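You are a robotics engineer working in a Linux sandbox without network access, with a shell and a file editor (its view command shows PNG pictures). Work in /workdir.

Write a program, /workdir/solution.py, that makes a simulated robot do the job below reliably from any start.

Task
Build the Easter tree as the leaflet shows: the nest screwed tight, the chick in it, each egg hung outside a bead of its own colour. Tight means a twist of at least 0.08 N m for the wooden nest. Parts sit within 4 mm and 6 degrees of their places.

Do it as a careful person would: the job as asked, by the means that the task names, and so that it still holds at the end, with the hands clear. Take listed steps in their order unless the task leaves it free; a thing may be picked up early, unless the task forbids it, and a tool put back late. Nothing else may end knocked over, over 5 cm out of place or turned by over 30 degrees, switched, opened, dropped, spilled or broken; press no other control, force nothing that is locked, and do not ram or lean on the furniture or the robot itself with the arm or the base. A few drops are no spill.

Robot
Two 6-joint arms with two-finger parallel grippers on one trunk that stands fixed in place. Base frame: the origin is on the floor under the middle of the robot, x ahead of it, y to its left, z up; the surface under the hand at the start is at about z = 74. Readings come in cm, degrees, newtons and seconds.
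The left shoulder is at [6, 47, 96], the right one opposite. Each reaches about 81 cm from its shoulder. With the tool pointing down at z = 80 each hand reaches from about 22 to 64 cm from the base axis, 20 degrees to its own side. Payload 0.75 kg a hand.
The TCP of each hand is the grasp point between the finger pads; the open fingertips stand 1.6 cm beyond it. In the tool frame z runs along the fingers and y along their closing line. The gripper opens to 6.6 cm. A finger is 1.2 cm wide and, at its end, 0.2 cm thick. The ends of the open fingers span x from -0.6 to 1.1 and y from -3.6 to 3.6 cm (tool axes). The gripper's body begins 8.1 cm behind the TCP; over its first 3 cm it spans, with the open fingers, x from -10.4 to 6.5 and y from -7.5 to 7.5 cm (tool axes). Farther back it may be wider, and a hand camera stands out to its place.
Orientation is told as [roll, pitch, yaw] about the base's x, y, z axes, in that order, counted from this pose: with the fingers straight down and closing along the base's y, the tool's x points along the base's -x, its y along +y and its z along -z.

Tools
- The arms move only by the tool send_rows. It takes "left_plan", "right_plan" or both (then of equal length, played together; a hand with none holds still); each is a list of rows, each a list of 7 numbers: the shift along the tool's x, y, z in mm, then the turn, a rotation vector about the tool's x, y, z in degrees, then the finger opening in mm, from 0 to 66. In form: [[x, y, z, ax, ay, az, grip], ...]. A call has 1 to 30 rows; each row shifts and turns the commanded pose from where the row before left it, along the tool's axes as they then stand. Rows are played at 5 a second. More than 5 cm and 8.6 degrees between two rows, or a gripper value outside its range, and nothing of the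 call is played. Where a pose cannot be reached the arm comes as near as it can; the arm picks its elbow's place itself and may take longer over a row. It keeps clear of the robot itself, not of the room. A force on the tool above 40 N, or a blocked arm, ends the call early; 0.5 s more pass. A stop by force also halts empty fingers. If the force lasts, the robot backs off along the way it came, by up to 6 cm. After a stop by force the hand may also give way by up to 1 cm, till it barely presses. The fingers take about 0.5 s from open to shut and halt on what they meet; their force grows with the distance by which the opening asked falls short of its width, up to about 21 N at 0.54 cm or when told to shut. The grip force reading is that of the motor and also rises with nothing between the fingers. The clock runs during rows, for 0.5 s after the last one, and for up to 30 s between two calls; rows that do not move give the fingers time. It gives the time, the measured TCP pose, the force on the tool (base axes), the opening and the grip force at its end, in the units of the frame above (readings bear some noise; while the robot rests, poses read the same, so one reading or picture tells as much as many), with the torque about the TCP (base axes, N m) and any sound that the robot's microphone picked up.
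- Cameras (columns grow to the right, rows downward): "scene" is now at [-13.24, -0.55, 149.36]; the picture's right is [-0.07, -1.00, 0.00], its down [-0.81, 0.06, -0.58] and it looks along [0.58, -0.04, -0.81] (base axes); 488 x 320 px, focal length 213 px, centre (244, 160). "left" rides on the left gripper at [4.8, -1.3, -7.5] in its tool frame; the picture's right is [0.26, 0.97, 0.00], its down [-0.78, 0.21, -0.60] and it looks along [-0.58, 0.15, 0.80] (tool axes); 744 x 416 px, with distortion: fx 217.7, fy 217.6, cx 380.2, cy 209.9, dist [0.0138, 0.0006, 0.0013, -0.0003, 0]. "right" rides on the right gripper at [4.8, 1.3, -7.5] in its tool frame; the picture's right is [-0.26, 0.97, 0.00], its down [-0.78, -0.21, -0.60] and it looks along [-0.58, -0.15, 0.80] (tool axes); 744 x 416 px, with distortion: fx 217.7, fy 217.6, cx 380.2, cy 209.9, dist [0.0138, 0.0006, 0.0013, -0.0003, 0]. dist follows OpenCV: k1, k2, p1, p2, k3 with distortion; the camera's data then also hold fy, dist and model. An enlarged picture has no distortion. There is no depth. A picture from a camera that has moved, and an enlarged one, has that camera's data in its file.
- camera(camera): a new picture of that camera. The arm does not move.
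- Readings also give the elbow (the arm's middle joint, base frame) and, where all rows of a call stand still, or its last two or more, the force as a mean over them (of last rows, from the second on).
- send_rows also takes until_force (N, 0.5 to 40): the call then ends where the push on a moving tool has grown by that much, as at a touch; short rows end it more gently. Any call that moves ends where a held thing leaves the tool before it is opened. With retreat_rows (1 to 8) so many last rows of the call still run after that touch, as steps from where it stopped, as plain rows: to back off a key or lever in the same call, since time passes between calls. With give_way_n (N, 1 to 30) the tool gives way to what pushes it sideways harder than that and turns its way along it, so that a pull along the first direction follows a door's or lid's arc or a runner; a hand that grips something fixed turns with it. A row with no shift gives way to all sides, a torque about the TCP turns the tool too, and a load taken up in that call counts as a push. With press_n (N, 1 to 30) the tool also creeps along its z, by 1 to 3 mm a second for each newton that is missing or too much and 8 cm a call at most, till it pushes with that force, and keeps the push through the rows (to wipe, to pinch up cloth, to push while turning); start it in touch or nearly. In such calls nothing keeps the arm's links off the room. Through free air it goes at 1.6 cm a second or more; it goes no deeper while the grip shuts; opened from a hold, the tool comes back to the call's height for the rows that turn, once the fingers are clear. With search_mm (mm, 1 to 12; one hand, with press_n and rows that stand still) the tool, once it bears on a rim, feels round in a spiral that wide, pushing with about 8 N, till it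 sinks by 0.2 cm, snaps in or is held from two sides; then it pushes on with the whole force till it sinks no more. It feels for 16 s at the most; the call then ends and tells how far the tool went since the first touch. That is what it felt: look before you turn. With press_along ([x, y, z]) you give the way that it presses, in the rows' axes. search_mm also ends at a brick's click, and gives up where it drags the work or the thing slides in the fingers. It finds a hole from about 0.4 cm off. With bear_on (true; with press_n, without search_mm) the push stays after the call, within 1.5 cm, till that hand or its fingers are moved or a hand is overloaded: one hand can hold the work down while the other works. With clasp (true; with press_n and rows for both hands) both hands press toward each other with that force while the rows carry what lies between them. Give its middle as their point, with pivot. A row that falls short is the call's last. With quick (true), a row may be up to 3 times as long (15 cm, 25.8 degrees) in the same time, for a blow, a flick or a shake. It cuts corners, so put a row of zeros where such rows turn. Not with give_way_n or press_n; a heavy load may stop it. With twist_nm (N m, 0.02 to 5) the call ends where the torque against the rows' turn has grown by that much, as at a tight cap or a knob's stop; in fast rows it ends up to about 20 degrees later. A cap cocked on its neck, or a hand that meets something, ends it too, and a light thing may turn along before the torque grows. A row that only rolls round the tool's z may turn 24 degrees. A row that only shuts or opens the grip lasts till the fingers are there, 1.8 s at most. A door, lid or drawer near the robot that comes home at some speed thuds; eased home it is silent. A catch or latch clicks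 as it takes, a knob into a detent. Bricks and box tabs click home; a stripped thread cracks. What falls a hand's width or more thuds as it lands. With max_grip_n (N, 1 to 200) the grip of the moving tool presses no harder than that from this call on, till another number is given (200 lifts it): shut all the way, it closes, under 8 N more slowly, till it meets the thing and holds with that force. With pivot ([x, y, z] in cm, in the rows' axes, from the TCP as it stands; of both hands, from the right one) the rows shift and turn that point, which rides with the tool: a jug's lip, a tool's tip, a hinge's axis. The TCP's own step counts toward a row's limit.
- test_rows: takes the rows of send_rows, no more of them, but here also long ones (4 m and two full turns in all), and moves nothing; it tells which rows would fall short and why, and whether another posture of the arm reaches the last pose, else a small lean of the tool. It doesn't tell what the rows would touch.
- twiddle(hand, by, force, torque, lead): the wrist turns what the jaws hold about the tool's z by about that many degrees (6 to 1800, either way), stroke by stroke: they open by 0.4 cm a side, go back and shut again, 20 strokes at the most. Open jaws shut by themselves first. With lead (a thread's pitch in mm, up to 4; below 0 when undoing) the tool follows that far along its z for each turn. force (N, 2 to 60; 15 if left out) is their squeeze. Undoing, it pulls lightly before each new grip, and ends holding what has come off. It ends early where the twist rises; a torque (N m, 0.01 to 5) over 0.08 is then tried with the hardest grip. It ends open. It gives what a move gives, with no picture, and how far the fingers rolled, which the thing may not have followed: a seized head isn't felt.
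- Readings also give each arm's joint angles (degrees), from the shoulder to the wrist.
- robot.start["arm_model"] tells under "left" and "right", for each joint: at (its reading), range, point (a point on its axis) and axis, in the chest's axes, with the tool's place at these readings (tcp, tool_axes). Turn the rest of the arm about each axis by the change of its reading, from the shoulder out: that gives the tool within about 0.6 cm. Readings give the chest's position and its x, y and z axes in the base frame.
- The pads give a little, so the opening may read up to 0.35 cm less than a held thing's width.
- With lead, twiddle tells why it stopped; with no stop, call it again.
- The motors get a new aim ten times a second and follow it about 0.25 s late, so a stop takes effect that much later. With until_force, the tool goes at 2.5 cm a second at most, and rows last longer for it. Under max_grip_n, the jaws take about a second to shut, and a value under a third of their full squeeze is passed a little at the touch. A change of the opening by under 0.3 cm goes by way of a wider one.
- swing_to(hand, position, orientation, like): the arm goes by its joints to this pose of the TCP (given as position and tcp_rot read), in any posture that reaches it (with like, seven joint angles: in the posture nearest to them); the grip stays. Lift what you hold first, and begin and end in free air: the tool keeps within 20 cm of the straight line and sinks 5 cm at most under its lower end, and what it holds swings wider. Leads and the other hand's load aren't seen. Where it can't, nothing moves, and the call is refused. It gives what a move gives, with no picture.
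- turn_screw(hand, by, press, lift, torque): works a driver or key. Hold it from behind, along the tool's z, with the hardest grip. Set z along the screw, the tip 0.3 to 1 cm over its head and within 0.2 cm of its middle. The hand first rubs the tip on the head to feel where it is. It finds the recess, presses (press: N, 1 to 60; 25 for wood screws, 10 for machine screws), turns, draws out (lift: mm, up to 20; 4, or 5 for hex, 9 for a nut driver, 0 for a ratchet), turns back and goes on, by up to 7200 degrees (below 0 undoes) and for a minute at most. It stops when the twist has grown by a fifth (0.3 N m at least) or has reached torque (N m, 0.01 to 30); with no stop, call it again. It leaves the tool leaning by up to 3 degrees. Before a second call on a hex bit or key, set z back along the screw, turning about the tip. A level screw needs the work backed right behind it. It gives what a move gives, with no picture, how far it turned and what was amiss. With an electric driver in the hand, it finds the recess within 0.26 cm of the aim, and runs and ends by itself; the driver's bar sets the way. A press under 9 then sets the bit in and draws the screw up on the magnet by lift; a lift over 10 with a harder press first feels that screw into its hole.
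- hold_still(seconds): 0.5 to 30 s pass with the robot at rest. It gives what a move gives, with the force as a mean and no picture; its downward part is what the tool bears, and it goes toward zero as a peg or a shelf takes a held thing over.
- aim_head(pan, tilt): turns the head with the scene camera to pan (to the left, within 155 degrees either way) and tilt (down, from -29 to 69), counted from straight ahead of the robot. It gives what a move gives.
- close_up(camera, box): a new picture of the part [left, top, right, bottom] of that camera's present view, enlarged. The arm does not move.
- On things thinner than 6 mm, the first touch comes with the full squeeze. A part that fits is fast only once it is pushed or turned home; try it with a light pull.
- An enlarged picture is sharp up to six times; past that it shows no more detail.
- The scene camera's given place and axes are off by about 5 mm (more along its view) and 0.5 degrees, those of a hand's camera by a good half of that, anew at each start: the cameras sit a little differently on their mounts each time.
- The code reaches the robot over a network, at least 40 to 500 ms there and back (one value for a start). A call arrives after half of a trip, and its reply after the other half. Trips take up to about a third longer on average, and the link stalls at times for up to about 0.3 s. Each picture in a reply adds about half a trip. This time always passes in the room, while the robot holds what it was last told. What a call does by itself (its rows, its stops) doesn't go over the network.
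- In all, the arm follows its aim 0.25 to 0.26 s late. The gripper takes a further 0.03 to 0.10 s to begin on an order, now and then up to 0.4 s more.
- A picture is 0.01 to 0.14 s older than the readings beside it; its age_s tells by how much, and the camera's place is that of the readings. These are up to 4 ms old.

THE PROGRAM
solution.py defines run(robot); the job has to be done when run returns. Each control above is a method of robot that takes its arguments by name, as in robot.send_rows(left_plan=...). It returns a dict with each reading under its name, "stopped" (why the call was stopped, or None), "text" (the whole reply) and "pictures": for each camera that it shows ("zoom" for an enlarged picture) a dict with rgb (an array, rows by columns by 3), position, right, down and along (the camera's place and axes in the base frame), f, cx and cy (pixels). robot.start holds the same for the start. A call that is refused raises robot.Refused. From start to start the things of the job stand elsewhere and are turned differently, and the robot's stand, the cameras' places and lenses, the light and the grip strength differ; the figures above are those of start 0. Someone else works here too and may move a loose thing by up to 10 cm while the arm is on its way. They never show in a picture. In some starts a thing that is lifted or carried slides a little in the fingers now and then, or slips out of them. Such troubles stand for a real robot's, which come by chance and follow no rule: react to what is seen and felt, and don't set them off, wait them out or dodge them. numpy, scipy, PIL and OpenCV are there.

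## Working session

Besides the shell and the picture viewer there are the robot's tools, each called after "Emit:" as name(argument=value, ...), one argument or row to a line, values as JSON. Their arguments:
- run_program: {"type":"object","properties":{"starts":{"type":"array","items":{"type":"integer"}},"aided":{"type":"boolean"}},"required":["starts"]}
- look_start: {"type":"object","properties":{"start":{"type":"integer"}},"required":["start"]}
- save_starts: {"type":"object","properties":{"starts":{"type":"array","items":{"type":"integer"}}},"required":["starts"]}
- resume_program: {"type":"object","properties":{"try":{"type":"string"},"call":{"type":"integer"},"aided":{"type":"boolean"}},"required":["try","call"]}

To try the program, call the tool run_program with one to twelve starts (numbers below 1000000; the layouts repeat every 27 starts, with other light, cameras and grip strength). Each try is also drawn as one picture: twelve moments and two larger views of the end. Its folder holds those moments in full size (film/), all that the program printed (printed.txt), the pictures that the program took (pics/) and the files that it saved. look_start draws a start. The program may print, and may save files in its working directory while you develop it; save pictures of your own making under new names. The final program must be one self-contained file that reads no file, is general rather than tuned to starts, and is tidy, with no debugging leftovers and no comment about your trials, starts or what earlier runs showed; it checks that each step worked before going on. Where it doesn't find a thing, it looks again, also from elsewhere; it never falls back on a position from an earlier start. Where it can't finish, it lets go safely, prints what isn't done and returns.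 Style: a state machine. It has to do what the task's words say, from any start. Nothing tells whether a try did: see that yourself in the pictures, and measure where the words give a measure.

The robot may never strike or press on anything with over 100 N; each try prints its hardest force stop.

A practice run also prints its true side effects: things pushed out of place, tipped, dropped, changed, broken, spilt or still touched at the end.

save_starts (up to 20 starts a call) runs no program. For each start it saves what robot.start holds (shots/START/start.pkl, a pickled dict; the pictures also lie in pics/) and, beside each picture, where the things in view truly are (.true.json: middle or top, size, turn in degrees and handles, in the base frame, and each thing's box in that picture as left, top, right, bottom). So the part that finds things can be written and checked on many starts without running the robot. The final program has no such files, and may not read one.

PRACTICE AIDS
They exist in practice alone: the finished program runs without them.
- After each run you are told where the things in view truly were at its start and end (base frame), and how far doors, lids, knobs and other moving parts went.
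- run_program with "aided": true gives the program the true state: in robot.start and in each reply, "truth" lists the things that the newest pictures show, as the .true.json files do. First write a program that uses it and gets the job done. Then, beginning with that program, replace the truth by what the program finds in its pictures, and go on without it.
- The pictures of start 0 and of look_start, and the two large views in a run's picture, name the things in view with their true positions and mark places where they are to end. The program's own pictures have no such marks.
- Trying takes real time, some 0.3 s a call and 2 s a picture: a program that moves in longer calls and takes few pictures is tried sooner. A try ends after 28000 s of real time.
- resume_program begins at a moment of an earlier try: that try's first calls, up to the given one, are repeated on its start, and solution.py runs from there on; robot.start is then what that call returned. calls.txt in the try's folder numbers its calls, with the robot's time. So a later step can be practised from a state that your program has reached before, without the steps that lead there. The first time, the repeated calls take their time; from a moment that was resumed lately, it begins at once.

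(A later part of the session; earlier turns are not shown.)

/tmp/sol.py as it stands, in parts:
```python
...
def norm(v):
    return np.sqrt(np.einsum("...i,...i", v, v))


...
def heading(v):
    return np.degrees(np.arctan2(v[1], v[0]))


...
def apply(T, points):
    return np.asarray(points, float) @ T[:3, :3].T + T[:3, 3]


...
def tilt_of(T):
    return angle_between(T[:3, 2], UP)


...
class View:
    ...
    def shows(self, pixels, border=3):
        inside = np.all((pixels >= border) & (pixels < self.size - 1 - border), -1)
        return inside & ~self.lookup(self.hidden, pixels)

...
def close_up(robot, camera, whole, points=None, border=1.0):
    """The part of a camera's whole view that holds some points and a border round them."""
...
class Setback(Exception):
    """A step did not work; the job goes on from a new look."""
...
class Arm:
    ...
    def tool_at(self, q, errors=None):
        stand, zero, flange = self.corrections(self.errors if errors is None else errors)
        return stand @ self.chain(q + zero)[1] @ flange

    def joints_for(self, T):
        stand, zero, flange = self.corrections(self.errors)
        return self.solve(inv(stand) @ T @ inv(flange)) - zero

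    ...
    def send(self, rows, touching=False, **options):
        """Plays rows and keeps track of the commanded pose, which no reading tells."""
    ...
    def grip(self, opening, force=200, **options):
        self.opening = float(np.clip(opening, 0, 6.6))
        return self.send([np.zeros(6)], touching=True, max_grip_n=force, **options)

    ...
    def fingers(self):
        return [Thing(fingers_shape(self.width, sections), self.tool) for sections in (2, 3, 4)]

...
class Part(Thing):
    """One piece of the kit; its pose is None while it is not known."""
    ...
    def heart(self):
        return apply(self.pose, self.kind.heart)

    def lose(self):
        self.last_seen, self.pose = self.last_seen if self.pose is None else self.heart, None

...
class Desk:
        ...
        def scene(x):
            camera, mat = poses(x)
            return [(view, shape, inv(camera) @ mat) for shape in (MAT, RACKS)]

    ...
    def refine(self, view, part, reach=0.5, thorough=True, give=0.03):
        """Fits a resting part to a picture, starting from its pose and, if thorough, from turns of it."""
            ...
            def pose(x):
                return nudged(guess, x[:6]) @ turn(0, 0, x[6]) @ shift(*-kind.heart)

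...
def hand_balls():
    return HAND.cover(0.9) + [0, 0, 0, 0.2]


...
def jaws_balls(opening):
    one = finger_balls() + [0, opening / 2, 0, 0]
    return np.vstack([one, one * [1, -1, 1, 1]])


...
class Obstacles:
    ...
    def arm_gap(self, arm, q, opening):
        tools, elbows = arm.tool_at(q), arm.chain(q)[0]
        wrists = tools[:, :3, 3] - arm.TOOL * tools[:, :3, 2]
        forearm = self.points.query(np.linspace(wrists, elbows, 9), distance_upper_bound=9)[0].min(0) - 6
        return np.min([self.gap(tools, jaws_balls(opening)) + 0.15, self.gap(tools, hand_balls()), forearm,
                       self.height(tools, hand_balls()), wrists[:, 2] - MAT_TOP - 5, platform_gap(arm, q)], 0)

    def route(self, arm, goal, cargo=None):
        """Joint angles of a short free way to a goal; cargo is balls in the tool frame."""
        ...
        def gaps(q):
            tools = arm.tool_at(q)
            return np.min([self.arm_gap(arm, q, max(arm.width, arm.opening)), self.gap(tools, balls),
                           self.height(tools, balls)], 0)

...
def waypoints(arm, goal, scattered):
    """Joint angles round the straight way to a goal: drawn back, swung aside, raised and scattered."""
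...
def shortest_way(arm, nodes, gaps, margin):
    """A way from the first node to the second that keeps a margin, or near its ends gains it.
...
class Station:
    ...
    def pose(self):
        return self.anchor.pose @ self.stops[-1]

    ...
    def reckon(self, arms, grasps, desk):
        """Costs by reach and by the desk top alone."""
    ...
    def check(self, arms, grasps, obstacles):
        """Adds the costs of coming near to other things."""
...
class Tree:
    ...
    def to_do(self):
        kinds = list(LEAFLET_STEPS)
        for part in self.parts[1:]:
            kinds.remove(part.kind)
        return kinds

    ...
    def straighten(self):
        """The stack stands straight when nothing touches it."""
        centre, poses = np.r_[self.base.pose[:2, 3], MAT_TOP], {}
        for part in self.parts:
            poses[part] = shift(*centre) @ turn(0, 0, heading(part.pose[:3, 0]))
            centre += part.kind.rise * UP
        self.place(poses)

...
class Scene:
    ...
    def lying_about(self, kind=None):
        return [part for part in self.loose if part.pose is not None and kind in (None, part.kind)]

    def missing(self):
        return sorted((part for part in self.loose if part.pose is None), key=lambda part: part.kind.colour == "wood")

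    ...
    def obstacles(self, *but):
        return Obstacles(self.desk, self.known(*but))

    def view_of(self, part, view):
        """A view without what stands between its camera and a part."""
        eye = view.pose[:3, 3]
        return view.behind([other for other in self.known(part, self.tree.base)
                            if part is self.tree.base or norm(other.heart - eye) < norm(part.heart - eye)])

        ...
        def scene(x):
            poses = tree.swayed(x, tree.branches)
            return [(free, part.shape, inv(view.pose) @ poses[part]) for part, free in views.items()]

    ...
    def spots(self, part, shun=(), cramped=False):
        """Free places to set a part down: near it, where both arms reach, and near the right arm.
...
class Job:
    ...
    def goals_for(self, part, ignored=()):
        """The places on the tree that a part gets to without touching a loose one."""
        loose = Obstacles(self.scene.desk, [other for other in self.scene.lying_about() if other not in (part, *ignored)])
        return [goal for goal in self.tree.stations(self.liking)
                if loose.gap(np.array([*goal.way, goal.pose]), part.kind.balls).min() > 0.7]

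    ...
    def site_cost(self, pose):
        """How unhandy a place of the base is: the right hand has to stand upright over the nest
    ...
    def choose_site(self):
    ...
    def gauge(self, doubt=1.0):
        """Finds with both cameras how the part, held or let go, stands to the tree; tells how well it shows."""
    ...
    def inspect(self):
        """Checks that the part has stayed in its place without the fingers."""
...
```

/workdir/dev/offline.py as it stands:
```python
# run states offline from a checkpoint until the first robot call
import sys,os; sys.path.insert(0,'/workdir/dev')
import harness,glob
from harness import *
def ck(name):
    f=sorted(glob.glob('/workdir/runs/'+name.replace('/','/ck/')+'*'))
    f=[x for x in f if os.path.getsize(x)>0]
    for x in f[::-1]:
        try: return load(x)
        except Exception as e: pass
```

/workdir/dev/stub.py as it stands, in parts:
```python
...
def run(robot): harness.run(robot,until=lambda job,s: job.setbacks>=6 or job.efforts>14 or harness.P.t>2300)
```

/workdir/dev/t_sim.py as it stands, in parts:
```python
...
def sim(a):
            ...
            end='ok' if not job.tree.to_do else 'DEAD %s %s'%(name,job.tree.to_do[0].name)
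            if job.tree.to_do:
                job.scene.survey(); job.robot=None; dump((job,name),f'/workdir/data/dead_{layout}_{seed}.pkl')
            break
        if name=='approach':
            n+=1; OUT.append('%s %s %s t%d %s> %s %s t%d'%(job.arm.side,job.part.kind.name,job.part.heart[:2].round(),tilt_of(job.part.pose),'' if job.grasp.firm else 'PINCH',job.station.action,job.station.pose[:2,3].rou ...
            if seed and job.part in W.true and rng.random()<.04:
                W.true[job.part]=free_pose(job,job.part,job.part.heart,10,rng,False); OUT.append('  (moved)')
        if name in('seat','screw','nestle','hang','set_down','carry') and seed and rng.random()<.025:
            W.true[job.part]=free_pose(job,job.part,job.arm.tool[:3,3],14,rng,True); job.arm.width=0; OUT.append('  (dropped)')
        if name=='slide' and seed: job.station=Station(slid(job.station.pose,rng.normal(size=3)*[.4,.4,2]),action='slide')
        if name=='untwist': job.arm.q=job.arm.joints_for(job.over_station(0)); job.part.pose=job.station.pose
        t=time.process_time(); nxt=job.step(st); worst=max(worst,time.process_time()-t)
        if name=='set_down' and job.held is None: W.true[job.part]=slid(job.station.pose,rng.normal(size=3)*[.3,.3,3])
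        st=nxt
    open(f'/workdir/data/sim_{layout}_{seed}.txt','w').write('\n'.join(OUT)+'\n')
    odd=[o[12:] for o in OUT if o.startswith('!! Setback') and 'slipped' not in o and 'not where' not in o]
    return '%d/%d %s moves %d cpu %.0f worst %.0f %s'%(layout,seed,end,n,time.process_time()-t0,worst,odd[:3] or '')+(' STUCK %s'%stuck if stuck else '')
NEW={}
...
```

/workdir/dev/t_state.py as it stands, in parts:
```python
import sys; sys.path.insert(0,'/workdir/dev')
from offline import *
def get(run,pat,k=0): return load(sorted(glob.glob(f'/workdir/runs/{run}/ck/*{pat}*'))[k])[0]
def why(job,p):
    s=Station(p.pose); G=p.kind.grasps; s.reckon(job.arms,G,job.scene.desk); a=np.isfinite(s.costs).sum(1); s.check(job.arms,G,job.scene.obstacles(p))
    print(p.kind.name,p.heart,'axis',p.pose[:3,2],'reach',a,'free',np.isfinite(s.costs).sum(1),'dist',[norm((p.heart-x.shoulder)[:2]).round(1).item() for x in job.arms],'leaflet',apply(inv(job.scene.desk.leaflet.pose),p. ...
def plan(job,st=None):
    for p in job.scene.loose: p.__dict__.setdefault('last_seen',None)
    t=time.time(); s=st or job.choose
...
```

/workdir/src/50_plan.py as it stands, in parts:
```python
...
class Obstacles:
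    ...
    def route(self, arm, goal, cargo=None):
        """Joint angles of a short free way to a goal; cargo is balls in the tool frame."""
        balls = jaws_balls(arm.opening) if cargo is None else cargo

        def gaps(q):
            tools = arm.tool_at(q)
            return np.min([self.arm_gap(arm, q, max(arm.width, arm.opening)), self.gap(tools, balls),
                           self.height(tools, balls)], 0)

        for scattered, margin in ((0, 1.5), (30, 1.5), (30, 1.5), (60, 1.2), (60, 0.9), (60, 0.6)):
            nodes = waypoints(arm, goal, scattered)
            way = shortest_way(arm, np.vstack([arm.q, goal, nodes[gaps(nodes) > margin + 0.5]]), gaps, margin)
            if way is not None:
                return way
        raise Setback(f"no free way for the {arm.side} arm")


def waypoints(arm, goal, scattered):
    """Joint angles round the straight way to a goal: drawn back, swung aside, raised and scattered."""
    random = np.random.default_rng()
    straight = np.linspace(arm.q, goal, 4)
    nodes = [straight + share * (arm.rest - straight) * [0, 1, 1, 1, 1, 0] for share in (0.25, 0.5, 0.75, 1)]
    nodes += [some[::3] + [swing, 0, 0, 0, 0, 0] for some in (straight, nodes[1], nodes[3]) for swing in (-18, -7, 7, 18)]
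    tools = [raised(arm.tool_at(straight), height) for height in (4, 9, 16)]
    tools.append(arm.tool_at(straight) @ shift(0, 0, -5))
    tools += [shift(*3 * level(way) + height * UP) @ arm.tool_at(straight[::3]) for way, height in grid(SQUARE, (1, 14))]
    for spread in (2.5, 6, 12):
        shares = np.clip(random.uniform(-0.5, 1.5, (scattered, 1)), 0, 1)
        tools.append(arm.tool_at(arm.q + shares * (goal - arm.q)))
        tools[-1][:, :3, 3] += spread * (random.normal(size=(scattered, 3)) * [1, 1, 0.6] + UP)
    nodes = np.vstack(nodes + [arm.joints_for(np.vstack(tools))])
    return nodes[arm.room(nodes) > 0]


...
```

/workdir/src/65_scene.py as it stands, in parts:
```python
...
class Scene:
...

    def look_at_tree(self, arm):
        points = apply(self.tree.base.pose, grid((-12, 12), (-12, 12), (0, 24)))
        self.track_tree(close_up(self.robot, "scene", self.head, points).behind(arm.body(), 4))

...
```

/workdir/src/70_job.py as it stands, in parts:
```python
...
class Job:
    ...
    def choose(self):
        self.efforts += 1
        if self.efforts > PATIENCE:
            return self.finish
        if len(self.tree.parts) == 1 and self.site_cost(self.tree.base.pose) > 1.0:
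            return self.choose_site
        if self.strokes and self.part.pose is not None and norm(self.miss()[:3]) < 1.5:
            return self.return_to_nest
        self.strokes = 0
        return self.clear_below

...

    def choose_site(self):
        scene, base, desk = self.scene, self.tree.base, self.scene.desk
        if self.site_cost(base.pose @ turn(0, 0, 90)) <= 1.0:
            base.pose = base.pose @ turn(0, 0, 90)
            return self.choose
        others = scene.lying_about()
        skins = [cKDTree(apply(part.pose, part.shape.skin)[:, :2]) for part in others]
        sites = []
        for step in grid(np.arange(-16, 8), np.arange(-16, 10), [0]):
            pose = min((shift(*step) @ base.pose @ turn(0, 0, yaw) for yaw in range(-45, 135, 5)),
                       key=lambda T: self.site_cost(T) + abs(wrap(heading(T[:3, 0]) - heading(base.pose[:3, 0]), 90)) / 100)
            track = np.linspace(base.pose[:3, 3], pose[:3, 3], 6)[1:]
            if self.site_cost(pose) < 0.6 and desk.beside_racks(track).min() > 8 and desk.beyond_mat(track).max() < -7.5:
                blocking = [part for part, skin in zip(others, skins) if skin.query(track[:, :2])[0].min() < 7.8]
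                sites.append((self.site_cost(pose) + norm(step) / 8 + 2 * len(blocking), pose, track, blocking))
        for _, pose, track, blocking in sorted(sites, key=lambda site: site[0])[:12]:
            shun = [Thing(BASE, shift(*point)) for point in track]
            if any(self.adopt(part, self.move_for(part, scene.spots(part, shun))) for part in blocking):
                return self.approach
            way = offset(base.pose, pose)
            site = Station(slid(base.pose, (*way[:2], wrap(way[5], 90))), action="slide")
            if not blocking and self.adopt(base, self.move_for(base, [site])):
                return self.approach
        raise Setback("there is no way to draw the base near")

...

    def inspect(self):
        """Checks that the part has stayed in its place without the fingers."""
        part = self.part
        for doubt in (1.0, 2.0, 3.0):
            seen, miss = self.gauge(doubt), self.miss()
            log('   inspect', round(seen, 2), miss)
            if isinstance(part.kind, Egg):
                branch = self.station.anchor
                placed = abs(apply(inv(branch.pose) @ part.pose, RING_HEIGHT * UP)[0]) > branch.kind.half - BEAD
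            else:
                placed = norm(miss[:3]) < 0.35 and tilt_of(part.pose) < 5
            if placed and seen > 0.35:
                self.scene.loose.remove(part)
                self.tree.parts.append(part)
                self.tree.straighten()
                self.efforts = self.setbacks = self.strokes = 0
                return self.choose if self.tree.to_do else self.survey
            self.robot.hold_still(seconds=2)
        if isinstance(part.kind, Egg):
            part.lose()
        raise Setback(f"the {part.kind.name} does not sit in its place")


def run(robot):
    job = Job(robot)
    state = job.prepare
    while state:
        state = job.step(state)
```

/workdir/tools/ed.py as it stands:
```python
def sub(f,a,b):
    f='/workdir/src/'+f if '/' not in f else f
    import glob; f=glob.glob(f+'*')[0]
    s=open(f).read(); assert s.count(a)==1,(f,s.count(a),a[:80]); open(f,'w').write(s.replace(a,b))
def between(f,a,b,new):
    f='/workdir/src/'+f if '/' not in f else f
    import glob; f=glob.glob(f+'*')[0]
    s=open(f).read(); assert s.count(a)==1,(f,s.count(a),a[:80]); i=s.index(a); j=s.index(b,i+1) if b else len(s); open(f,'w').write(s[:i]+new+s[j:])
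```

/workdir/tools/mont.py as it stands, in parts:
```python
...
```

```bash
cd /workdir; tools/sm 035 8; grep -h "APPROACH\|MAKE_ROOM" runs/035_start107/log.txt | head -12 | cut -c1-140; tools/lr 035_start91 400 520 130 | grep -v "fit orient\|fit weigh" | head -60
```

```text
035_start48 ['926 END built 18'] t=1351 cpu=162 appr 24 down 5 att 11 search 0 room 0
035_start54 ['929 END built 18'] t=1454 cpu=174 appr 25 down 5 att 12 search 0 room 0
035_start84 ['976 END built 18'] t=1485 cpu=187 appr 28 down 4 att 15 search 0 room 0
      249 !! the short trunk piece has moved
035_start86 ['1098 END built 18'] t=1807 cpu=181 appr 28 down 8 att 20 search 0 room 0
035_start89 ['1048 END built 18'] t=1382 cpu=181 appr 26 down 7 att 13 search 1 room 1
035_start90 ['960 END built 18'] t=1254 cpu=187 appr 28 down 4 att 14 search 0 room 1
      121 !! the longest branch is not where it was seen
      294 !! the left arm does not reach
      306 !! the short trunk piece is not where it was seen
035_start91 ['1040 END built 5'] t=1047 cpu=141 appr 10 down 2 att 6 search 5 room 1
      362 !! the short branch does not sit in its place
      495 !! the short branch is nowhere in view
      636 !! the short branch is nowhere in view
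      769 !! the short branch is nowhere in view
      906 !! the short branch is nowhere in view
      1040 !! the short branch is nowhere in view
035_start94 ['1070 END built 18'] t=1752 cpu=202 appr 30 down 9 att 11 search 0 room 0
      516 !! the nest is not where it was seen
      859 !! no free way for the right arm
      889 !! no free way for the right arm
035_start96 ['1136 END built 18'] t=1506 cpu=215 appr 34 down 11 att 16 search 0 room 2
      441 !! the studded trunk piece is not where it was seen
035_start100 ['1107 END built 18'] t=1426 cpu=199 appr 31 down 7 att 15 search 0 room 1
      132 !! the fingers missed the long trunk piece
      617 !! the fingers missed the nest
      839 !! the fingers missed the pink egg
035_start107 ['430 END built 5'] t=513 cpu=108 appr 9 down 3 att 5 search 14 room 14
65 APPROACH t=111 cpu=59 right base at [ 51. -13.] t0 w1.4 p-15 tool h44 t14 -> slide [ 37. -11.] t0 tool h9 t14
91 APPROACH t=149 cpu=61 left long trunk piece at [44. 31.] t0 w1.4 p-45 tool h30 t44 -> set_down [41.  0.] t0 tool h0 t45
120 APPROACH t=182 cpu=64 right long trunk piece at [41.  0.] t0 w1.4 p-45 tool h90 t45 -> seat [ 37. -11.] t0 tool h99 t44
153 APPROACH t=219 cpu=65 right longest branch at [36. 15.] t0 w3.2 p-30 tool h74 t30 -> seat [ 37. -11.] t0 tool h84 t30
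187 APPROACH t=253 cpu=67 left short trunk piece at [51. 15.] t0 w1.4 p-30 tool h-63 t29 -> set_down [49. -2.] t0 tool h-90 t30
216 APPROACH t=285 cpu=70 right short trunk piece at [49. -2.] t0 w1.4 p-45 tool h90 t45 -> seat [ 37. -11.] t0 tool h99 t44
249 APPROACH t=323 cpu=71 right long branch at [ 32. -30.] t0 w3.2 p-15 tool h105 t14 -> seat [ 37. -11.] t0 tool h38 t14
285 APPROACH t=360 cpu=75 left short trunk piece at [42. 26.] t2 w1.4 p0 tool h-150 t2 -> set_down [35. 10.] t0 tool h0 t0
314 APPROACH t=391 cpu=77 right short trunk piece at [35. 10.] t0 w1.4 p-45 tool h29 t45 -> seat [ 37. -11.] t0 tool h99 t44
345 MAKE_ROOM t=432 cpu=80 
352 MAKE_ROOM t=443 cpu=82 
358 MAKE_ROOM t=448 cpu=84 
400    find short branch NONE
406    find short branch NONE; shortest branch [ 37. -34.] t0 m30
413    find short branch NONE
419    find short branch NONE
424    find short branch NONE
431    find short branch NONE
437    find short branch NONE
443    find short branch NONE
450    find short branch NONE
456    find short branch NONE
461    find short branch NONE
467    find short branch NONE
473    find short branch NONE
479    find short branch NONE
485    find short branch NONE
490    find short branch NONE
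495    find short branch NONE
495 !! Setback: the short branch is nowhere in view
505    find short branch NONE; shortest branch [ 37. -34.] t0 m28
505 CLEAR_BELOW t=534 cpu=97 
505 SEARCH t=534 cpu=97 
511    find short branch NONE
517    find short branch NONE; shortest branch [ 37. -34.] t0 m31
```

```bash
cd /workdir; awk '$1>=325 && $1<=372' runs/035_start91/log.txt | cut -c1-250; echo; awk '$1>=305 && $1<=345' runs/034_start60/log.txt | grep -v "fit \(gauge\|orient\)" | cut -c1-150; python3 tools/mont.py 2 0.55 $(ls runs/035_start91/ov/*gauge.jpg | tail -8)
```

```text
326 CARRY t=377 cpu=75 
327    fit weigh_up sup 0.71 n 139  [-0.04 -0.01 -0.12 -0.56  2.03  0.4 ]
329    fit weigh_up sup 0.70 n 138  [ 0.01 -0.   -0.01 -0.4  -0.27  0.  ]
329 SEAT t=380 cpu=76 
331    fit gauge sup 0.76 n 1406 [0.7 0.9 0.8 0.8 0.7 0.6 0.7 0.8 0.8 0.7] [-0.11  0.01  0.03 -0.03 -0.11 -0.1   0.   -0.   -0.    0.06 -0.11 -0.16 -0.02  0.01  0.18 -0.04  0.02  0.02 -0.   -0.01  0.05  0.04 -0.18  0.01  0.03  0.91]
334    fit gauge sup 0.75 n 1315 [0.6 0.9 0.8 0.8 0.7 0.6 0.7 0.8 0.8 0.8] [ 0.04 -0.02 -0.01  0.03 -0.03  0.   -0.    0.    0.01  0.08  0.12  0.01  0.02 -0.01  0.01  0.02  0.01  0.   -0.    0.01  0.    0.   -0.02  0.    0.01  0.06]
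338    before [0.03 0.06 3.14 0.08 0.08 0.02]
341    fit gauge sup 0.75 n 1268 [0.6 0.9 0.8 0.8 0.7 0.7 0.7 0.8 0.7 0.7] [-0.02  0.01 -0.01  0.02  0.    0.02 -0.   -0.    0.01  0.26  0.22  0.44 -0.01  0.01  0.07 -0.19  0.22 -0.   -0.    0.02  0.01  0.01  0.07  0.02  0.02  0.21]
341    attempt 0 [ 0.04  0.04  2.15  0.31 -0.66 -0.87]
341 PUSH_HOME t=389 cpu=77 
344    fit gauge sup 0.74 n 1229 [0.6 0.8 0.8 0.8 0.7 0.7 0.7 0.8 0.7 0.8] [ 0.01 -0.01 -0.01  0.07 -0.03  0.04 -0.    0.    0.    0.06  0.09 -0.    0.02  0.    0.18 -0.78  0.41  0.02  0.    0.17  0.02  0.03  0.26  0.02  0.02  0.33]
344    push [ 0.04  0.06  1.44  1.58 -1.46 -0.78] [2.2 2.4 9.6]
347    fit gauge sup 0.74 n 1169 [0.5 0.8 0.8 0.8 0.8 0.7 0.7 0.8 0.7 0.7] [ 0.01 -0.03  0.01  0.13 -0.13  0.11 -0.02 -0.    0.03 -0.14  1.32 -0.87  0.03  0.01  0.18 -0.75  0.86  0.02 -0.    0.26  0.03  0.02  0.39  0.04  0.03  0.19]
347    push [ 0.09  0.11  0.9   0.72 -1.44  0.3 ] [-4.5 -2.5  5. ]
350    fit gauge sup 0.74 n 1110 [0.4 0.8 0.8 0.8 0.8 0.7 0.7 0.8 0.6 0.9] [ 0.02  0.01  0.01 -0.05  0.13  0.08 -0.   -0.    0.   -0.17  0.34  0.47 -0.02  0.   -0.03 -0.27  0.06  0.02 -0.    0.01  0.02  0.02 -0.1   0.    0.01  0.03]
350    push [ 0.05  0.06  0.05  0.44  0.11 -0.31] [-0.2 -1.1  7.2]
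353 INSPECT t=401 cpu=78 
355    fit gauge sup 0.59 n 1482 [0.2 0.5 0.8 0.8 0.6 0.2 0.7 0.8 0.7 0.8] [ 0.07  0.05 -0.01 -0.06  0.24 -0.11 -0.04  0.03  0.01  0.47  0.06  1.1  -0.09 -0.02 -0.25  2.   -1.43 -0.03  0.02 -0.39 -0.07 -0.09 -0.49 -0.05 -0.1   0.  ]
355    inspect 0.25 [ 0.61  0.82  0.01 -1.71  1.71 -1.36]
358    fit gauge sup 0.59 n 1486 [0.2 0.6 0.9 0.8 0.6 0.2 0.7 0.8 0.7 0.7] [ 0.06  0.    0.18  0.17 -0.08 -0.15  0.13  0.09  0.1  -2.95 -0.2  -1.91  0.04  0.01  0.02 -0.03  0.1  -0.05 -0.   -0.05 -0.06 -0.03 -0.09 -0.07 -0.03  0.25]
358    inspect 0.24 [ 0.54  0.84  0.06 -0.35  3.45  0.94]
361    fit gauge sup 0.60 n 1487 [0.2 0.7 0.8 0.8 0.6 0.2 0.7 0.8 0.7 0.7] [ 0.02 -0.    0.22  0.09 -0.18 -0.05  0.14  0.08  0.15  1.58  0.81  0.86 -0.   -0.    0.04 -0.09  0.04  0.   -0.02 -0.12  0.   -0.02 -0.05 -0.   -0.02  0.37]
361    inspect 0.23 [ 0.49  0.78  0.1  -1.45  2.49 -0.84]
362 !! Setback: the short branch does not sit in its place
362 RECOVER t=415 cpu=84 
362 SURVEY t=415 cpu=84 
372    fit has_gone short branch sup 0.25 [ 0.03  0.1  -0.   -0.99 -0.24 -1.79]
372    find short branch NONE
372 CHOOSE t=418 cpu=86 
372 CLEAR_BELOW t=418 cpu=86 
372 CHOOSE_PART t=418 cpu=86 
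372 SEARCH t=418 cpu=86 

307    fit weigh_up sup 0.52 n 193  [-0.16 -0.04  0.03 -0.85  3.42  0.03]
307    fit weigh_up sup 0.53 n 191  [-0.17 -0.05  0.06 -1.35  3.23  0.16]
307    fit weigh_up sup 0.52 n 194  [ -0.19  -0.05   0.09  -0.56 -21.67   0.07]
307    fit weigh_up sup 0.35 n 196  [ 0.3   0.06 -0.23  0.59 16.1   0.62]
307    fit weigh_up sup 0.19 n 125  [-0.04  0.02  0.09 -1.07 -0.73  2.24]
307    fit weigh_up sup 0.31 n 163  [-0.08 -0.03 -0.07  4.68  9.96  3.3 ]
309    push [ 0.04  0.08  0.04 -3.83  1.66  0.48] [2.6 0.6 5.8]
312 INSPECT t=463 cpu=66 
314    inspect 0.29 [ 0.21  0.3   0.24 -3.34  1.76  1.07]
317    inspect 0.36 [ 0.22  0.54  0.35 -3.54  1.37 -0.43]
320    inspect 0.41 [ 0.23  0.6   0.03 -0.36 -2.05 -1.77]
321 !! Setback: the long branch does not sit in its place
321 RECOVER t=475 cpu=67 
321 SURVEY t=475 cpu=67 
329 CHOOSE t=479 cpu=68 
329 CLEAR_BELOW t=479 cpu=68 
329 CHOOSE_PART t=479 cpu=68 
329 APPROACH t=479 cpu=68 right long branch at [ 46. -20.] t2 w3.2 p-15 tool h61 t15 -> seat [ 46. -21.] t0 tool h71 t14
332    fit locate long branch sup 0.54 [-0.12 -0.32 -0.04 -0.9   3.02 -0.03]
332    fit locate long branch sup 0.66 [-0.11 -0.35 -0.08  1.98 -1.77  0.2 ]
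332 TAKE t=488 cpu=68 
334    fit locate long branch sup 0.62 [ 0.11  0.07 -0.07  0.75 -0.01  0.32]
337 CARRY t=496 cpu=69 
338    fit weigh_up sup 0.74 n 189  [-0.06 -0.02 -0.1  -0.25  1.44  0.42]
338 SEAT t=496 cpu=69 
```

View /workdir/pics/m.png

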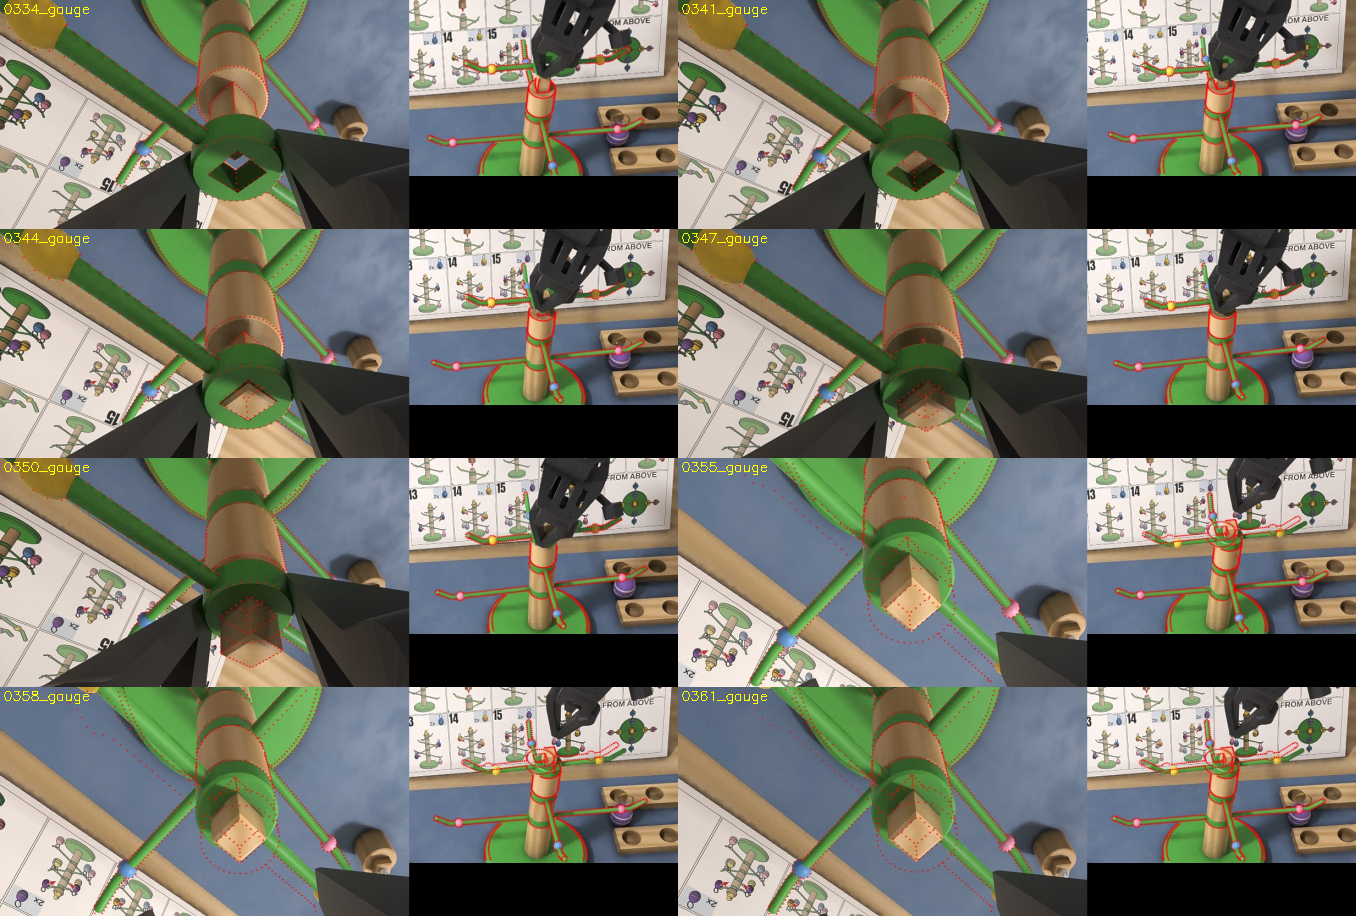

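```bash
cd /workdir && python3 - <<'E'
import sys; sys.path.insert(0,'tools')
from ed import *
between('70','    def inspect(self):','def run(robot):','''    def inspect(self):
        """Checks that the part has stayed in its place without the fingers."""
        part = self.part
        as_left = inv(self.station.pose) @ part.pose
        for doubt, guess in ((1.0, as_left), (1.0, np.eye(4)), (2.0, np.eye(4)), (2.5, as_left)):
            self.tree.straighten()
            part.pose = self.station.pose @ guess
            seen, miss = self.gauge(doubt), self.miss()
            log('   inspect', round(seen, 2), miss)
            if isinstance(part.kind, Egg):
                branch = self.station.anchor
                placed = abs(apply(inv(branch.pose) @ part.pose, RING_HEIGHT * UP)[0]) > branch.kind.half - BEAD
            else:
                placed = norm(miss[:3]) < 0.35 and tilt_of(part.pose) < 5
            if placed and seen > 0.35:
                return self.tick_off
            self.robot.hold_still(seconds=2)
        if isinstance(part.kind, Egg):
            part.lose()
        raise Setback(f"the {part.kind.name} does not sit in its place")

    def tick_off(self):
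        self.scene.loose.remove(self.part)
        self.tree.parts.append(self.part)
        self.tree.straighten()
        self.efforts = self.setbacks = self.strokes = 0
        return self.choose if self.tree.to_do else self.survey


''')
sub('70','''        if self.strokes and self.part.pose is not None''','''        if (self.part in self.scene.missing() and self.station.anchor in self.tree.parts
                and self.scene.shows(Part(self.part.kind, self.station.pose))):
            self.part.pose = self.station.pose
            return self.return_to_nest if self.part.kind is BOWL else self.tick_off
        if self.strokes and self.part.pose is not None''')
sub('65','''    def look_at_tree(self, arm):''','''    def shows(self, part):
        """Whether the head's camera clearly sees a part where it is supposed to be."""
        view = self.view_of(part, close_up(self.robot, "scene", self.head, apply(part.pose, part.shape.skin)))
        seen = self.desk.refine(view, Part(part.kind, part.pose), thorough=False)
        return seen.support > 0.55 and seen.merit > 3 and norm(seen.heart - part.heart) < 0.4

    def look_at_tree(self, arm):''')
E
cat > /tmp/c.py <<'E'
import sys; sys.path.insert(0,'/workdir/dev')
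from t_state import *
job=get('035_start107','make_room',0); sc=job.scene; kind=job.tree.to_do[0]; p=sc.lying_about(kind)[0]
print(sc.desk.pose[:2,3],job.tree.base.pose[:2,3],[(x.kind.name,x.heart.round().tolist()) for x in sc.lying_about() if x.heart[1]>-20])
why(job,p); ob=sc.obstacles(p)
for g in job.goals_for(p):
    g.reckon(job.arms,kind.grasps,sc.desk); a=np.isfinite(g.costs).sum(1); g.check(job.arms,kind.grasps,ob); print('goal',a,np.isfinite(g.costs).sum(1))
D={}
for g in sc.spots(p,cramped=True):
    g.reckon(job.arms,kind.grasps,sc.desk); a=np.isfinite(g.costs).sum(1); g.check(job.arms,kind.grasps,ob); k=tuple(g.pose[:2,3].round().tolist()); D[k]=D.get(k,0)+np.r_[1,a,np.isfinite(g.costs).sum(1)]
for k,v in D.items(): print(k,v)
E
python3 /tmp/c.py
```

```text
[ 45.41 -12.97] [ 37.11 -11.28] [('short branch', [43.0, 12.0, 75.0]), ('studded trunk piece', [57.0, 21.0, 76.0]), ('nest', [58.0, 1.0, 76.0]), ('chick', [67.0, 29.0, 76.0])]
short branch [43.15 11.76 75.2 ] axis [-0.  0.  1.] reach [ 0 40] free [ 0 36] dist [69.5, 51.2] leaflet [-25.49  17.31 -11.1 ]
goal [38  0] [38  0]
goal [38  0] [38  0]
(43.0, 12.0) [  6   0 236   0 212]
(47.0, 12.0) [  6   0 220   0 202]
(43.0, 8.0) [  5  18 173   0 133]
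(43.0, 16.0) [  6   0 253   0 243]
(41.0, 2.0) [ 2 24 56  0  4]
(39.0, 6.0) [  3  19 106   0  35]
(33.0, 6.0) [ 1 17 36  0 17]
(35.0, 10.0) [ 2 14 82  0 45]
(45.0, 0.0) [ 1  8 19  0  1]
(39.0, 10.0) [  5  14 194   0 136]
(47.0, 4.0) [  5  27 145   0 113]
(46.0, -4.0) [ 1 16 13  0  1]
(32.0, -32.0) [ 1 49  0 37  0]
(34.0, -38.0) [ 1 50  0 42  0]
(32.0, -28.0) [ 1 49  0 21  0]
```

```bash
cd /workdir && python3 - <<'E'
import sys; sys.path.insert(0,'tools')
from ed import *
sub('70','''                sites.append((self.site_cost(pose) + norm(step) / 8 + 2 * len(blocking), pose, track, blocking))
''','''                barring = max(0, heading(pose[:3, 3] - self.right.shoulder) - 41) ** 2 / 10
                sites.append((self.site_cost(pose) + barring + norm(step) / 8 + 2 * len(blocking), pose, track, blocking))
''')
sub('70','''    def choose_site(self):
''','''    def choose_site(self):
        """Finds a handy place for the base, where the tree will not bar the right arm's way to the left one."""
''')
F='/workdir/dev/t_sim.py'
sub(F,"and seed and rng.random()<.025","and 0<seed<10 and rng.random()<.025")
sub(F,"'%d/%d %s moves","'%d/%d '%(layout,seed)+'site %s b%d h%d '%(job.tree.base.pose[:2,3].round(),heading(job.tree.base.pose[:3,3]-job.right.shoulder),heading(job.tree.base.pose[:3,0])%180)+'%s moves")
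sub(F,"%(layout,seed,end,n,","%(end,n,")
E
awk '$1>=850 && $1<=892' runs/035_start94/log.txt | grep -v "fit \(gauge\|orient\)" | cut -c1-150; awk '$1>=283 && $1<=330' runs/035_start90/log.txt | grep -v "fit \(gauge\|orient\)" | cut -c1-150
(OMP_NUM_THREADS=1 OPENBLAS_NUM_THREADS=1 python3 dev/t_sim.py all 10 > data/sim10.txt 2>&1 &)
```

```text
850    fit locate blue egg sup 0.64 [ 0.03  0.07 -0.06 -0.08  0.09  0.4 ]
850 TAKE t=1420 cpu=158 
852    fit locate blue egg sup 0.64 [ 0.04  0.    0.    0.13 -0.06 -0.24]
858 CARRY t=1433 cpu=158 
859    fit weigh_up sup 0.71 n 161  [-0.02 -0.01 -0.07 -1.34  0.43  0.5 ]
859 !! Setback: no free way for the right arm
859 RECOVER t=1433 cpu=165 
860    fit weigh_up sup 0.74 n 160  [-0.    0.   -0.    0.07  0.02  0.04]
861 SET_DOWN t=1443 cpu=165 
864    fit weigh_up sup 0.76 n 160  [ 0.    0.01 -0.   -0.17  0.19  0.13]
868 SURVEY t=1452 cpu=165 
878 CHOOSE t=1458 cpu=167 
878 CLEAR_BELOW t=1458 cpu=167 
878 CHOOSE_PART t=1458 cpu=167 
878 APPROACH t=1458 cpu=168 right blue egg at [40.  1.] t0 w3.0 p-45 tool h14 t45 -> hang [ 57. -24.] t23 tool h98 t54
881    fit locate blue egg sup 0.67 [ 0.3   0.   -0.08  0.1   0.08  0.2 ]
881 TAKE t=1471 cpu=168 
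883    fit locate blue egg sup 0.70 [ 0.    0.04  0.01  0.13  0.03 -0.52]
888 CARRY t=1482 cpu=169 
889    fit weigh_up sup 0.76 n 160  [-0.01 -0.02 -0.12  0.54  1.03 -0.74]
889 !! Setback: no free way for the right arm
889 RECOVER t=1482 cpu=175 
890    fit weigh_up sup 0.76 n 159  [-0.   -0.    0.   -0.04 -0.04 -0.12]
891 SET_DOWN t=1491 cpu=175 
289 CHOOSE t=360 cpu=77 
289 CLEAR_BELOW t=360 cpu=77 
289 CHOOSE_PART t=360 cpu=77 
289 APPROACH t=360 cpu=78 left short trunk piece at [65.  9.] t88 w3.2 p120 tool h-22 t35 -> set_down [36.  8.] t88 tool h-172 t35
292    fit locate short trunk piece sup 0.71 [-0.11  0.04 -0.08 -2.3   0.98 -0.17]
292 TAKE t=370 cpu=78 
294    fit locate short trunk piece sup 0.63 [-0.01  0.01  0.19  7.42  2.94  0.07]
294 !! Setback: the left arm does not reach
294 RECOVER t=372 cpu=78 
294 SURVEY t=372 cpu=78 
303 CHOOSE t=380 cpu=79 
303 CLEAR_BELOW t=380 cpu=79 
303 CHOOSE_PART t=380 cpu=80 
303 APPROACH t=380 cpu=80 left short trunk piece at [65. 10.] t91 w3.2 p-135 tool h-8 t44 -> set_down [58. 11.] t91 tool h-68 t44
306    fit locate short trunk piece sup 0.53 [ 0.41 -0.01 -0.36 -7.37 -4.77 -0.43]
306    fit locate short trunk piece sup 0.53 [ 0.01 -0.   -0.01  0.1  -0.02  0.04]
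306 !! Setback: the short trunk piece is not where it was seen
306 RECOVER t=388 cpu=81 
306 SURVEY t=388 cpu=81 
314    find short trunk piece [65.  9.] t88 m9; studded trunk piece [41. 11.] t0 m17; nest [51. 18.] t22 m17
314 CHOOSE t=394 cpu=92 
314 CLEAR_BELOW t=394 cpu=92 
314 CHOOSE_PART t=394 cpu=93 
314 APPROACH t=394 cpu=93 left short trunk piece at [65.  9.] t88 w3.2 p120 tool h-20 t34 -> set_down [36.  8.] t88 tool h-170 t34
317    fit locate short trunk piece sup 0.71 [-0.14  0.03 -0.06 -3.35  0.97 -0.34]
317 TAKE t=413 cpu=94 
319    fit locate short trunk piece sup 0.63 [ 0.12  0.03  0.03  0.2   1.08 -0.59]
325    short [ 0.05 -0.78  1.06 -0.68 -0.58 -0.43] [  33.19   63.94   41.88   -5.68   40.47 -134.72] [-0.46  0.09  1.59 -0.38 -0.81  0.17] [ 17.1 -11.
325 CARRY t=423 cpu=94 
326    fit weigh_up sup 0.69 n 138  [-0.02 -0.01 -0.09 -1.12 -0.07 -0.14]
329    fit weigh_up sup 0.68 n 139  [-0.01 -0.    0.01 -0.22  0.08 -0.07]
329 SET_DOWN t=432 cpu=94 
```

```bash
cd /workdir && for a in "121 133" "607 618" "829 840"; do set -- $a; awk -v a=$1 -v b=$2 '$1>=a && $1<=b' runs/035_start100/log.txt | grep -v "CHOOSE\|CLEAR\|RECOV\|SURV" | cut -c1-170; done; sed -n '128,132p' runs/035_start100/calls.txt | cut -c1-200; python3 tools/mont.py 4 0.6 $(ls runs/035_start100/ov/*locate.jpg | awk -F/ '($4>"0121"&&$4<"0150")||($4>"0607"&&$4<"0635")||($4>"0829"&&$4<"0858")')
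```

```text
122    fit orient sup 0.81 n 778 [1.  0.8 0.8] [ 0.03  0.06 -0.01 -0.06 -0.03  0.02]
123    fit locate long trunk piece sup 0.75 [ 0.14  0.03 -0.03  0.01 -0.33  0.97]
123 TAKE t=186 cpu=62 
125    fit locate long trunk piece sup 0.75 [ 0.01  0.01  0.01  0.01 -0.12 -0.52]
132 !! Setback: the fingers missed the long trunk piece
607 APPROACH t=724 cpu=115 right nest at [31. -1.] t0 w4.2 p0 tool h0 t0 -> screw [ 42. -13.] t0 tool h-64 t0
609    fit orient sup 0.80 n 320 [1.  0.8 0.7] [-0.06  0.03  0.02  0.02  0.04 -0.  ]
610    fit locate nest sup 0.93 [ 0.11 -0.13 -0.1  -0.03  0.04  0.  ]
610 TAKE t=733 cpu=116 
612    fit locate nest sup 0.88 [ 0.03  0.07  0.06  0.01 -0.05 -0.  ]
617 !! Setback: the fingers missed the nest
830    fit orient sup 0.79 n 455 [0.9 0.8 0.8] [ 0.03 -0.08 -0.06  0.04  0.17 -0.08]
831    fit locate pink egg sup 0.68 [-0.04 -0.11  0.17  0.09  0.5  -2.65]
831 TAKE t=1104 cpu=156 
833    fit locate pink egg sup 0.71 [ 0.02  0.01  0.03  0.   -0.02 -0.03]
839 !! Setback: the fingers missed the pink egg
128 192.1 s send_rows
129 193.1 s send_rows
130 193.9 s send_rows
131 194.9 s send_rows
132 196.7 s send_rows
```

View /workdir/pics/m.png

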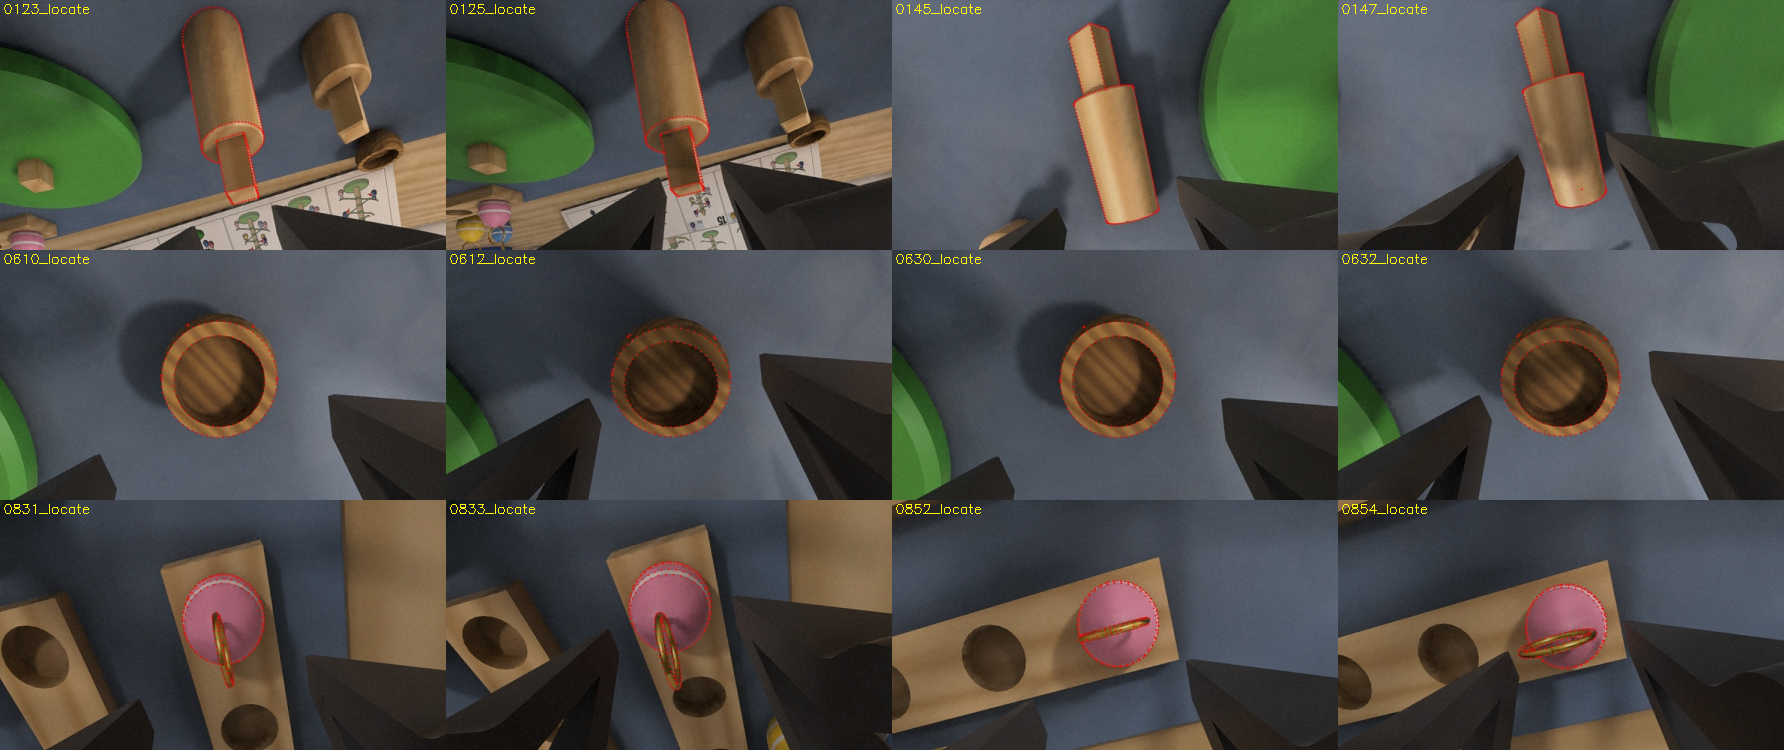

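```bash
cd /workdir && grep -n "\.grip(" src/*.py | cut -c1-120; python3 - <<'E'
import sys; sys.path.insert(0,'tools')
from ed import *
between('30','    def grip(self, opening','    # pictures','''    def grip(self, opening, force=200):
        """Moves the fingers and waits till they are there or have halted on something."""
        self.opening, before = float(np.clip(opening, 0, 6.6)), np.inf
        for _ in range(5):
            self.send([np.zeros(6)], touching=True, max_grip_n=force)
            log('   grip', opening, self.width)
            if min(abs(self.width - self.opening), abs(self.width - before)) < 0.12:
                return
            before = self.width

''')
E
cat > /tmp/c.py <<'E'
import sys; sys.path.insert(0,'/workdir/dev')
from t_state import *
for c in ('0858','0888'):
    job=get('035_start94',c+'*carry',0); sc=job.scene; arm=job.arm; p=job.part; ob=sc.obstacles(p)
    balls=np.c_[apply(job.held,p.kind.balls[:,:3]),p.kind.balls[:,3]]
    q=np.array([arm.q,arm.joints_for(arm.slack@job.station.way[0]@inv(job.held))]); T=arm.tool_at(q)
    print(q.round(),ob.arm_gap(arm,q,arm.width),ob.gap(T,balls),ob.gap(T,hand_balls()),ob.gap(T,jaws_balls(arm.width)))
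    for a,b in ((q[0],arm.rest),(arm.rest,q[1]),(q[0],q[1])):
        arm.q=a; t=time.time()
        try: print(len(ob.route(arm,b,balls)),time.time()-t)
        except Setback as e: print(e,time.time()-t)
E
python3 /tmp/c.py
```

```text
src/30_arm.py:244:            self.grip(opening)
src/70_job.py:77:            arm.grip(self.grasp.opening)
src/70_job.py:238:                arm.grip(6.6)
src/70_job.py:325:        arm.grip(0)
src/70_job.py:350:        arm.grip(self.grasp.opening)
src/70_job.py:546:        arm.grip(0, 10)
src/70_job.py:554:        arm.grip(self.grasp.opening)
src/70_job.py:566:        arm.grip(0)
[[  69.   55.   61.  -50.   67.  106.]
 [   5.   56.   51.   55.   84. -132.]] [2.5  1.49] [2.5  1.43] [2.5  1.65] [2.5  1.34]
2 0.16383934020996094
2 1.763714075088501
no free way for the right arm 8.855512857437134
[[  66.   43.   86.  -63.   37.  101.]
 [   5.   55.   52.   56.   83. -133.]] [2.5  1.56] [2.5  1.55] [2.5  1.56] [2.5  1.46]
2 0.1831066608428955
2 1.9636116027832031
3 8.790820598602295
```

```bash
cd /workdir && python3 - <<'E'
import sys; sys.path.insert(0,'tools')
from ed import *
between('50','        for scattered, margin in ((0, 1.5)','        raise Setback(f"no free way','''        def leg(start, end, scattered, margin):
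            nodes = waypoints(arm, start, end, scattered)
            return shortest_way(arm, np.vstack([start, end, nodes[gaps(nodes) > margin + 0.5]]), gaps, margin)

        for effort in ((0, 1.5), (30, 1.5), (30, 1.5), (60, 1.2), (60, 0.9), (60, 0.6)):
            for stops in ([arm.q, goal], [arm.q, arm.rest, goal]):
                legs = [leg(start, end, *effort) for start, end in zip(stops, stops[1:])]
                if all(way is not None for way in legs):
                    return np.vstack(legs)
''')
sub('50','def waypoints(arm, goal, scattered):','def waypoints(arm, start, goal, scattered):')
sub('50','straight = np.linspace(arm.q, goal, 4)','straight = np.linspace(start, goal, 4)')
sub('50','arm.tool_at(arm.q + shares * (goal - arm.q))','arm.tool_at(start + shares * (goal - start))')
E
python3 /tmp/c.py; cat data/sim10.txt; grep -h "  short " runs/035_*/log.txt | cut -c1-190 | head -20
```

```text
[[  69.   55.   61.  -50.   67.  106.]
 [   5.   56.   51.   55.   84. -132.]] [2.5  1.49] [2.5  1.43] [2.5  1.65] [2.5  1.34]
2 0.12304806709289551
2 3.0506606101989746
4 6.401317596435547
[[  66.   43.   86.  -63.   37.  101.]
 [   5.   55.   52.   56.   83. -133.]] [2.5  1.56] [2.5  1.55] [2.5  1.56] [2.5  1.46]
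2 0.3273293972015381
3 1.544321060180664
4 7.925052881240845
0/10 site [ 42. -16.] b40 h83 ok moves 27 cpu 36 worst 6 
1/10 site [ 43. -18.] b38 h87 ok moves 22 cpu 35 worst 6 
920    short [ 0.3  -0.3   0.74 -0.48 -0.92  0.05] [ -13.54   40.57   86.02   18.49   75.76 -112.43] [ 0.16  0.93  0.25  0.34 -0.17 -0.03] [ 2.2  0.2 -5.2]
953    short [ 0.37  0.    0.8   0.03 -1.07 -0.14] [  -4.4    66.29   41.54   44.36   84.78 -108.66] [ 0.    0.65  0.32 -0.15  0.14 -0.  ] [ 9.  -0.8 -5.8]
413    short [ 0.27  0.2   0.9   0.83 -0.52 -0.11] [ 60.7   52.57  65.43 -44.09  28.25  64.04] [ 0.11  0.58  0.3   0.21  0.05 -0.19] [ -6.  -11.7   2.2]
325    short [ 0.05 -0.78  1.06 -0.68 -0.58 -0.43] [  33.19   63.94   41.88   -5.68   40.47 -134.72] [-0.46  0.09  1.59 -0.38 -0.81  0.17] [ 17.1 -11.5  -6.5]
```

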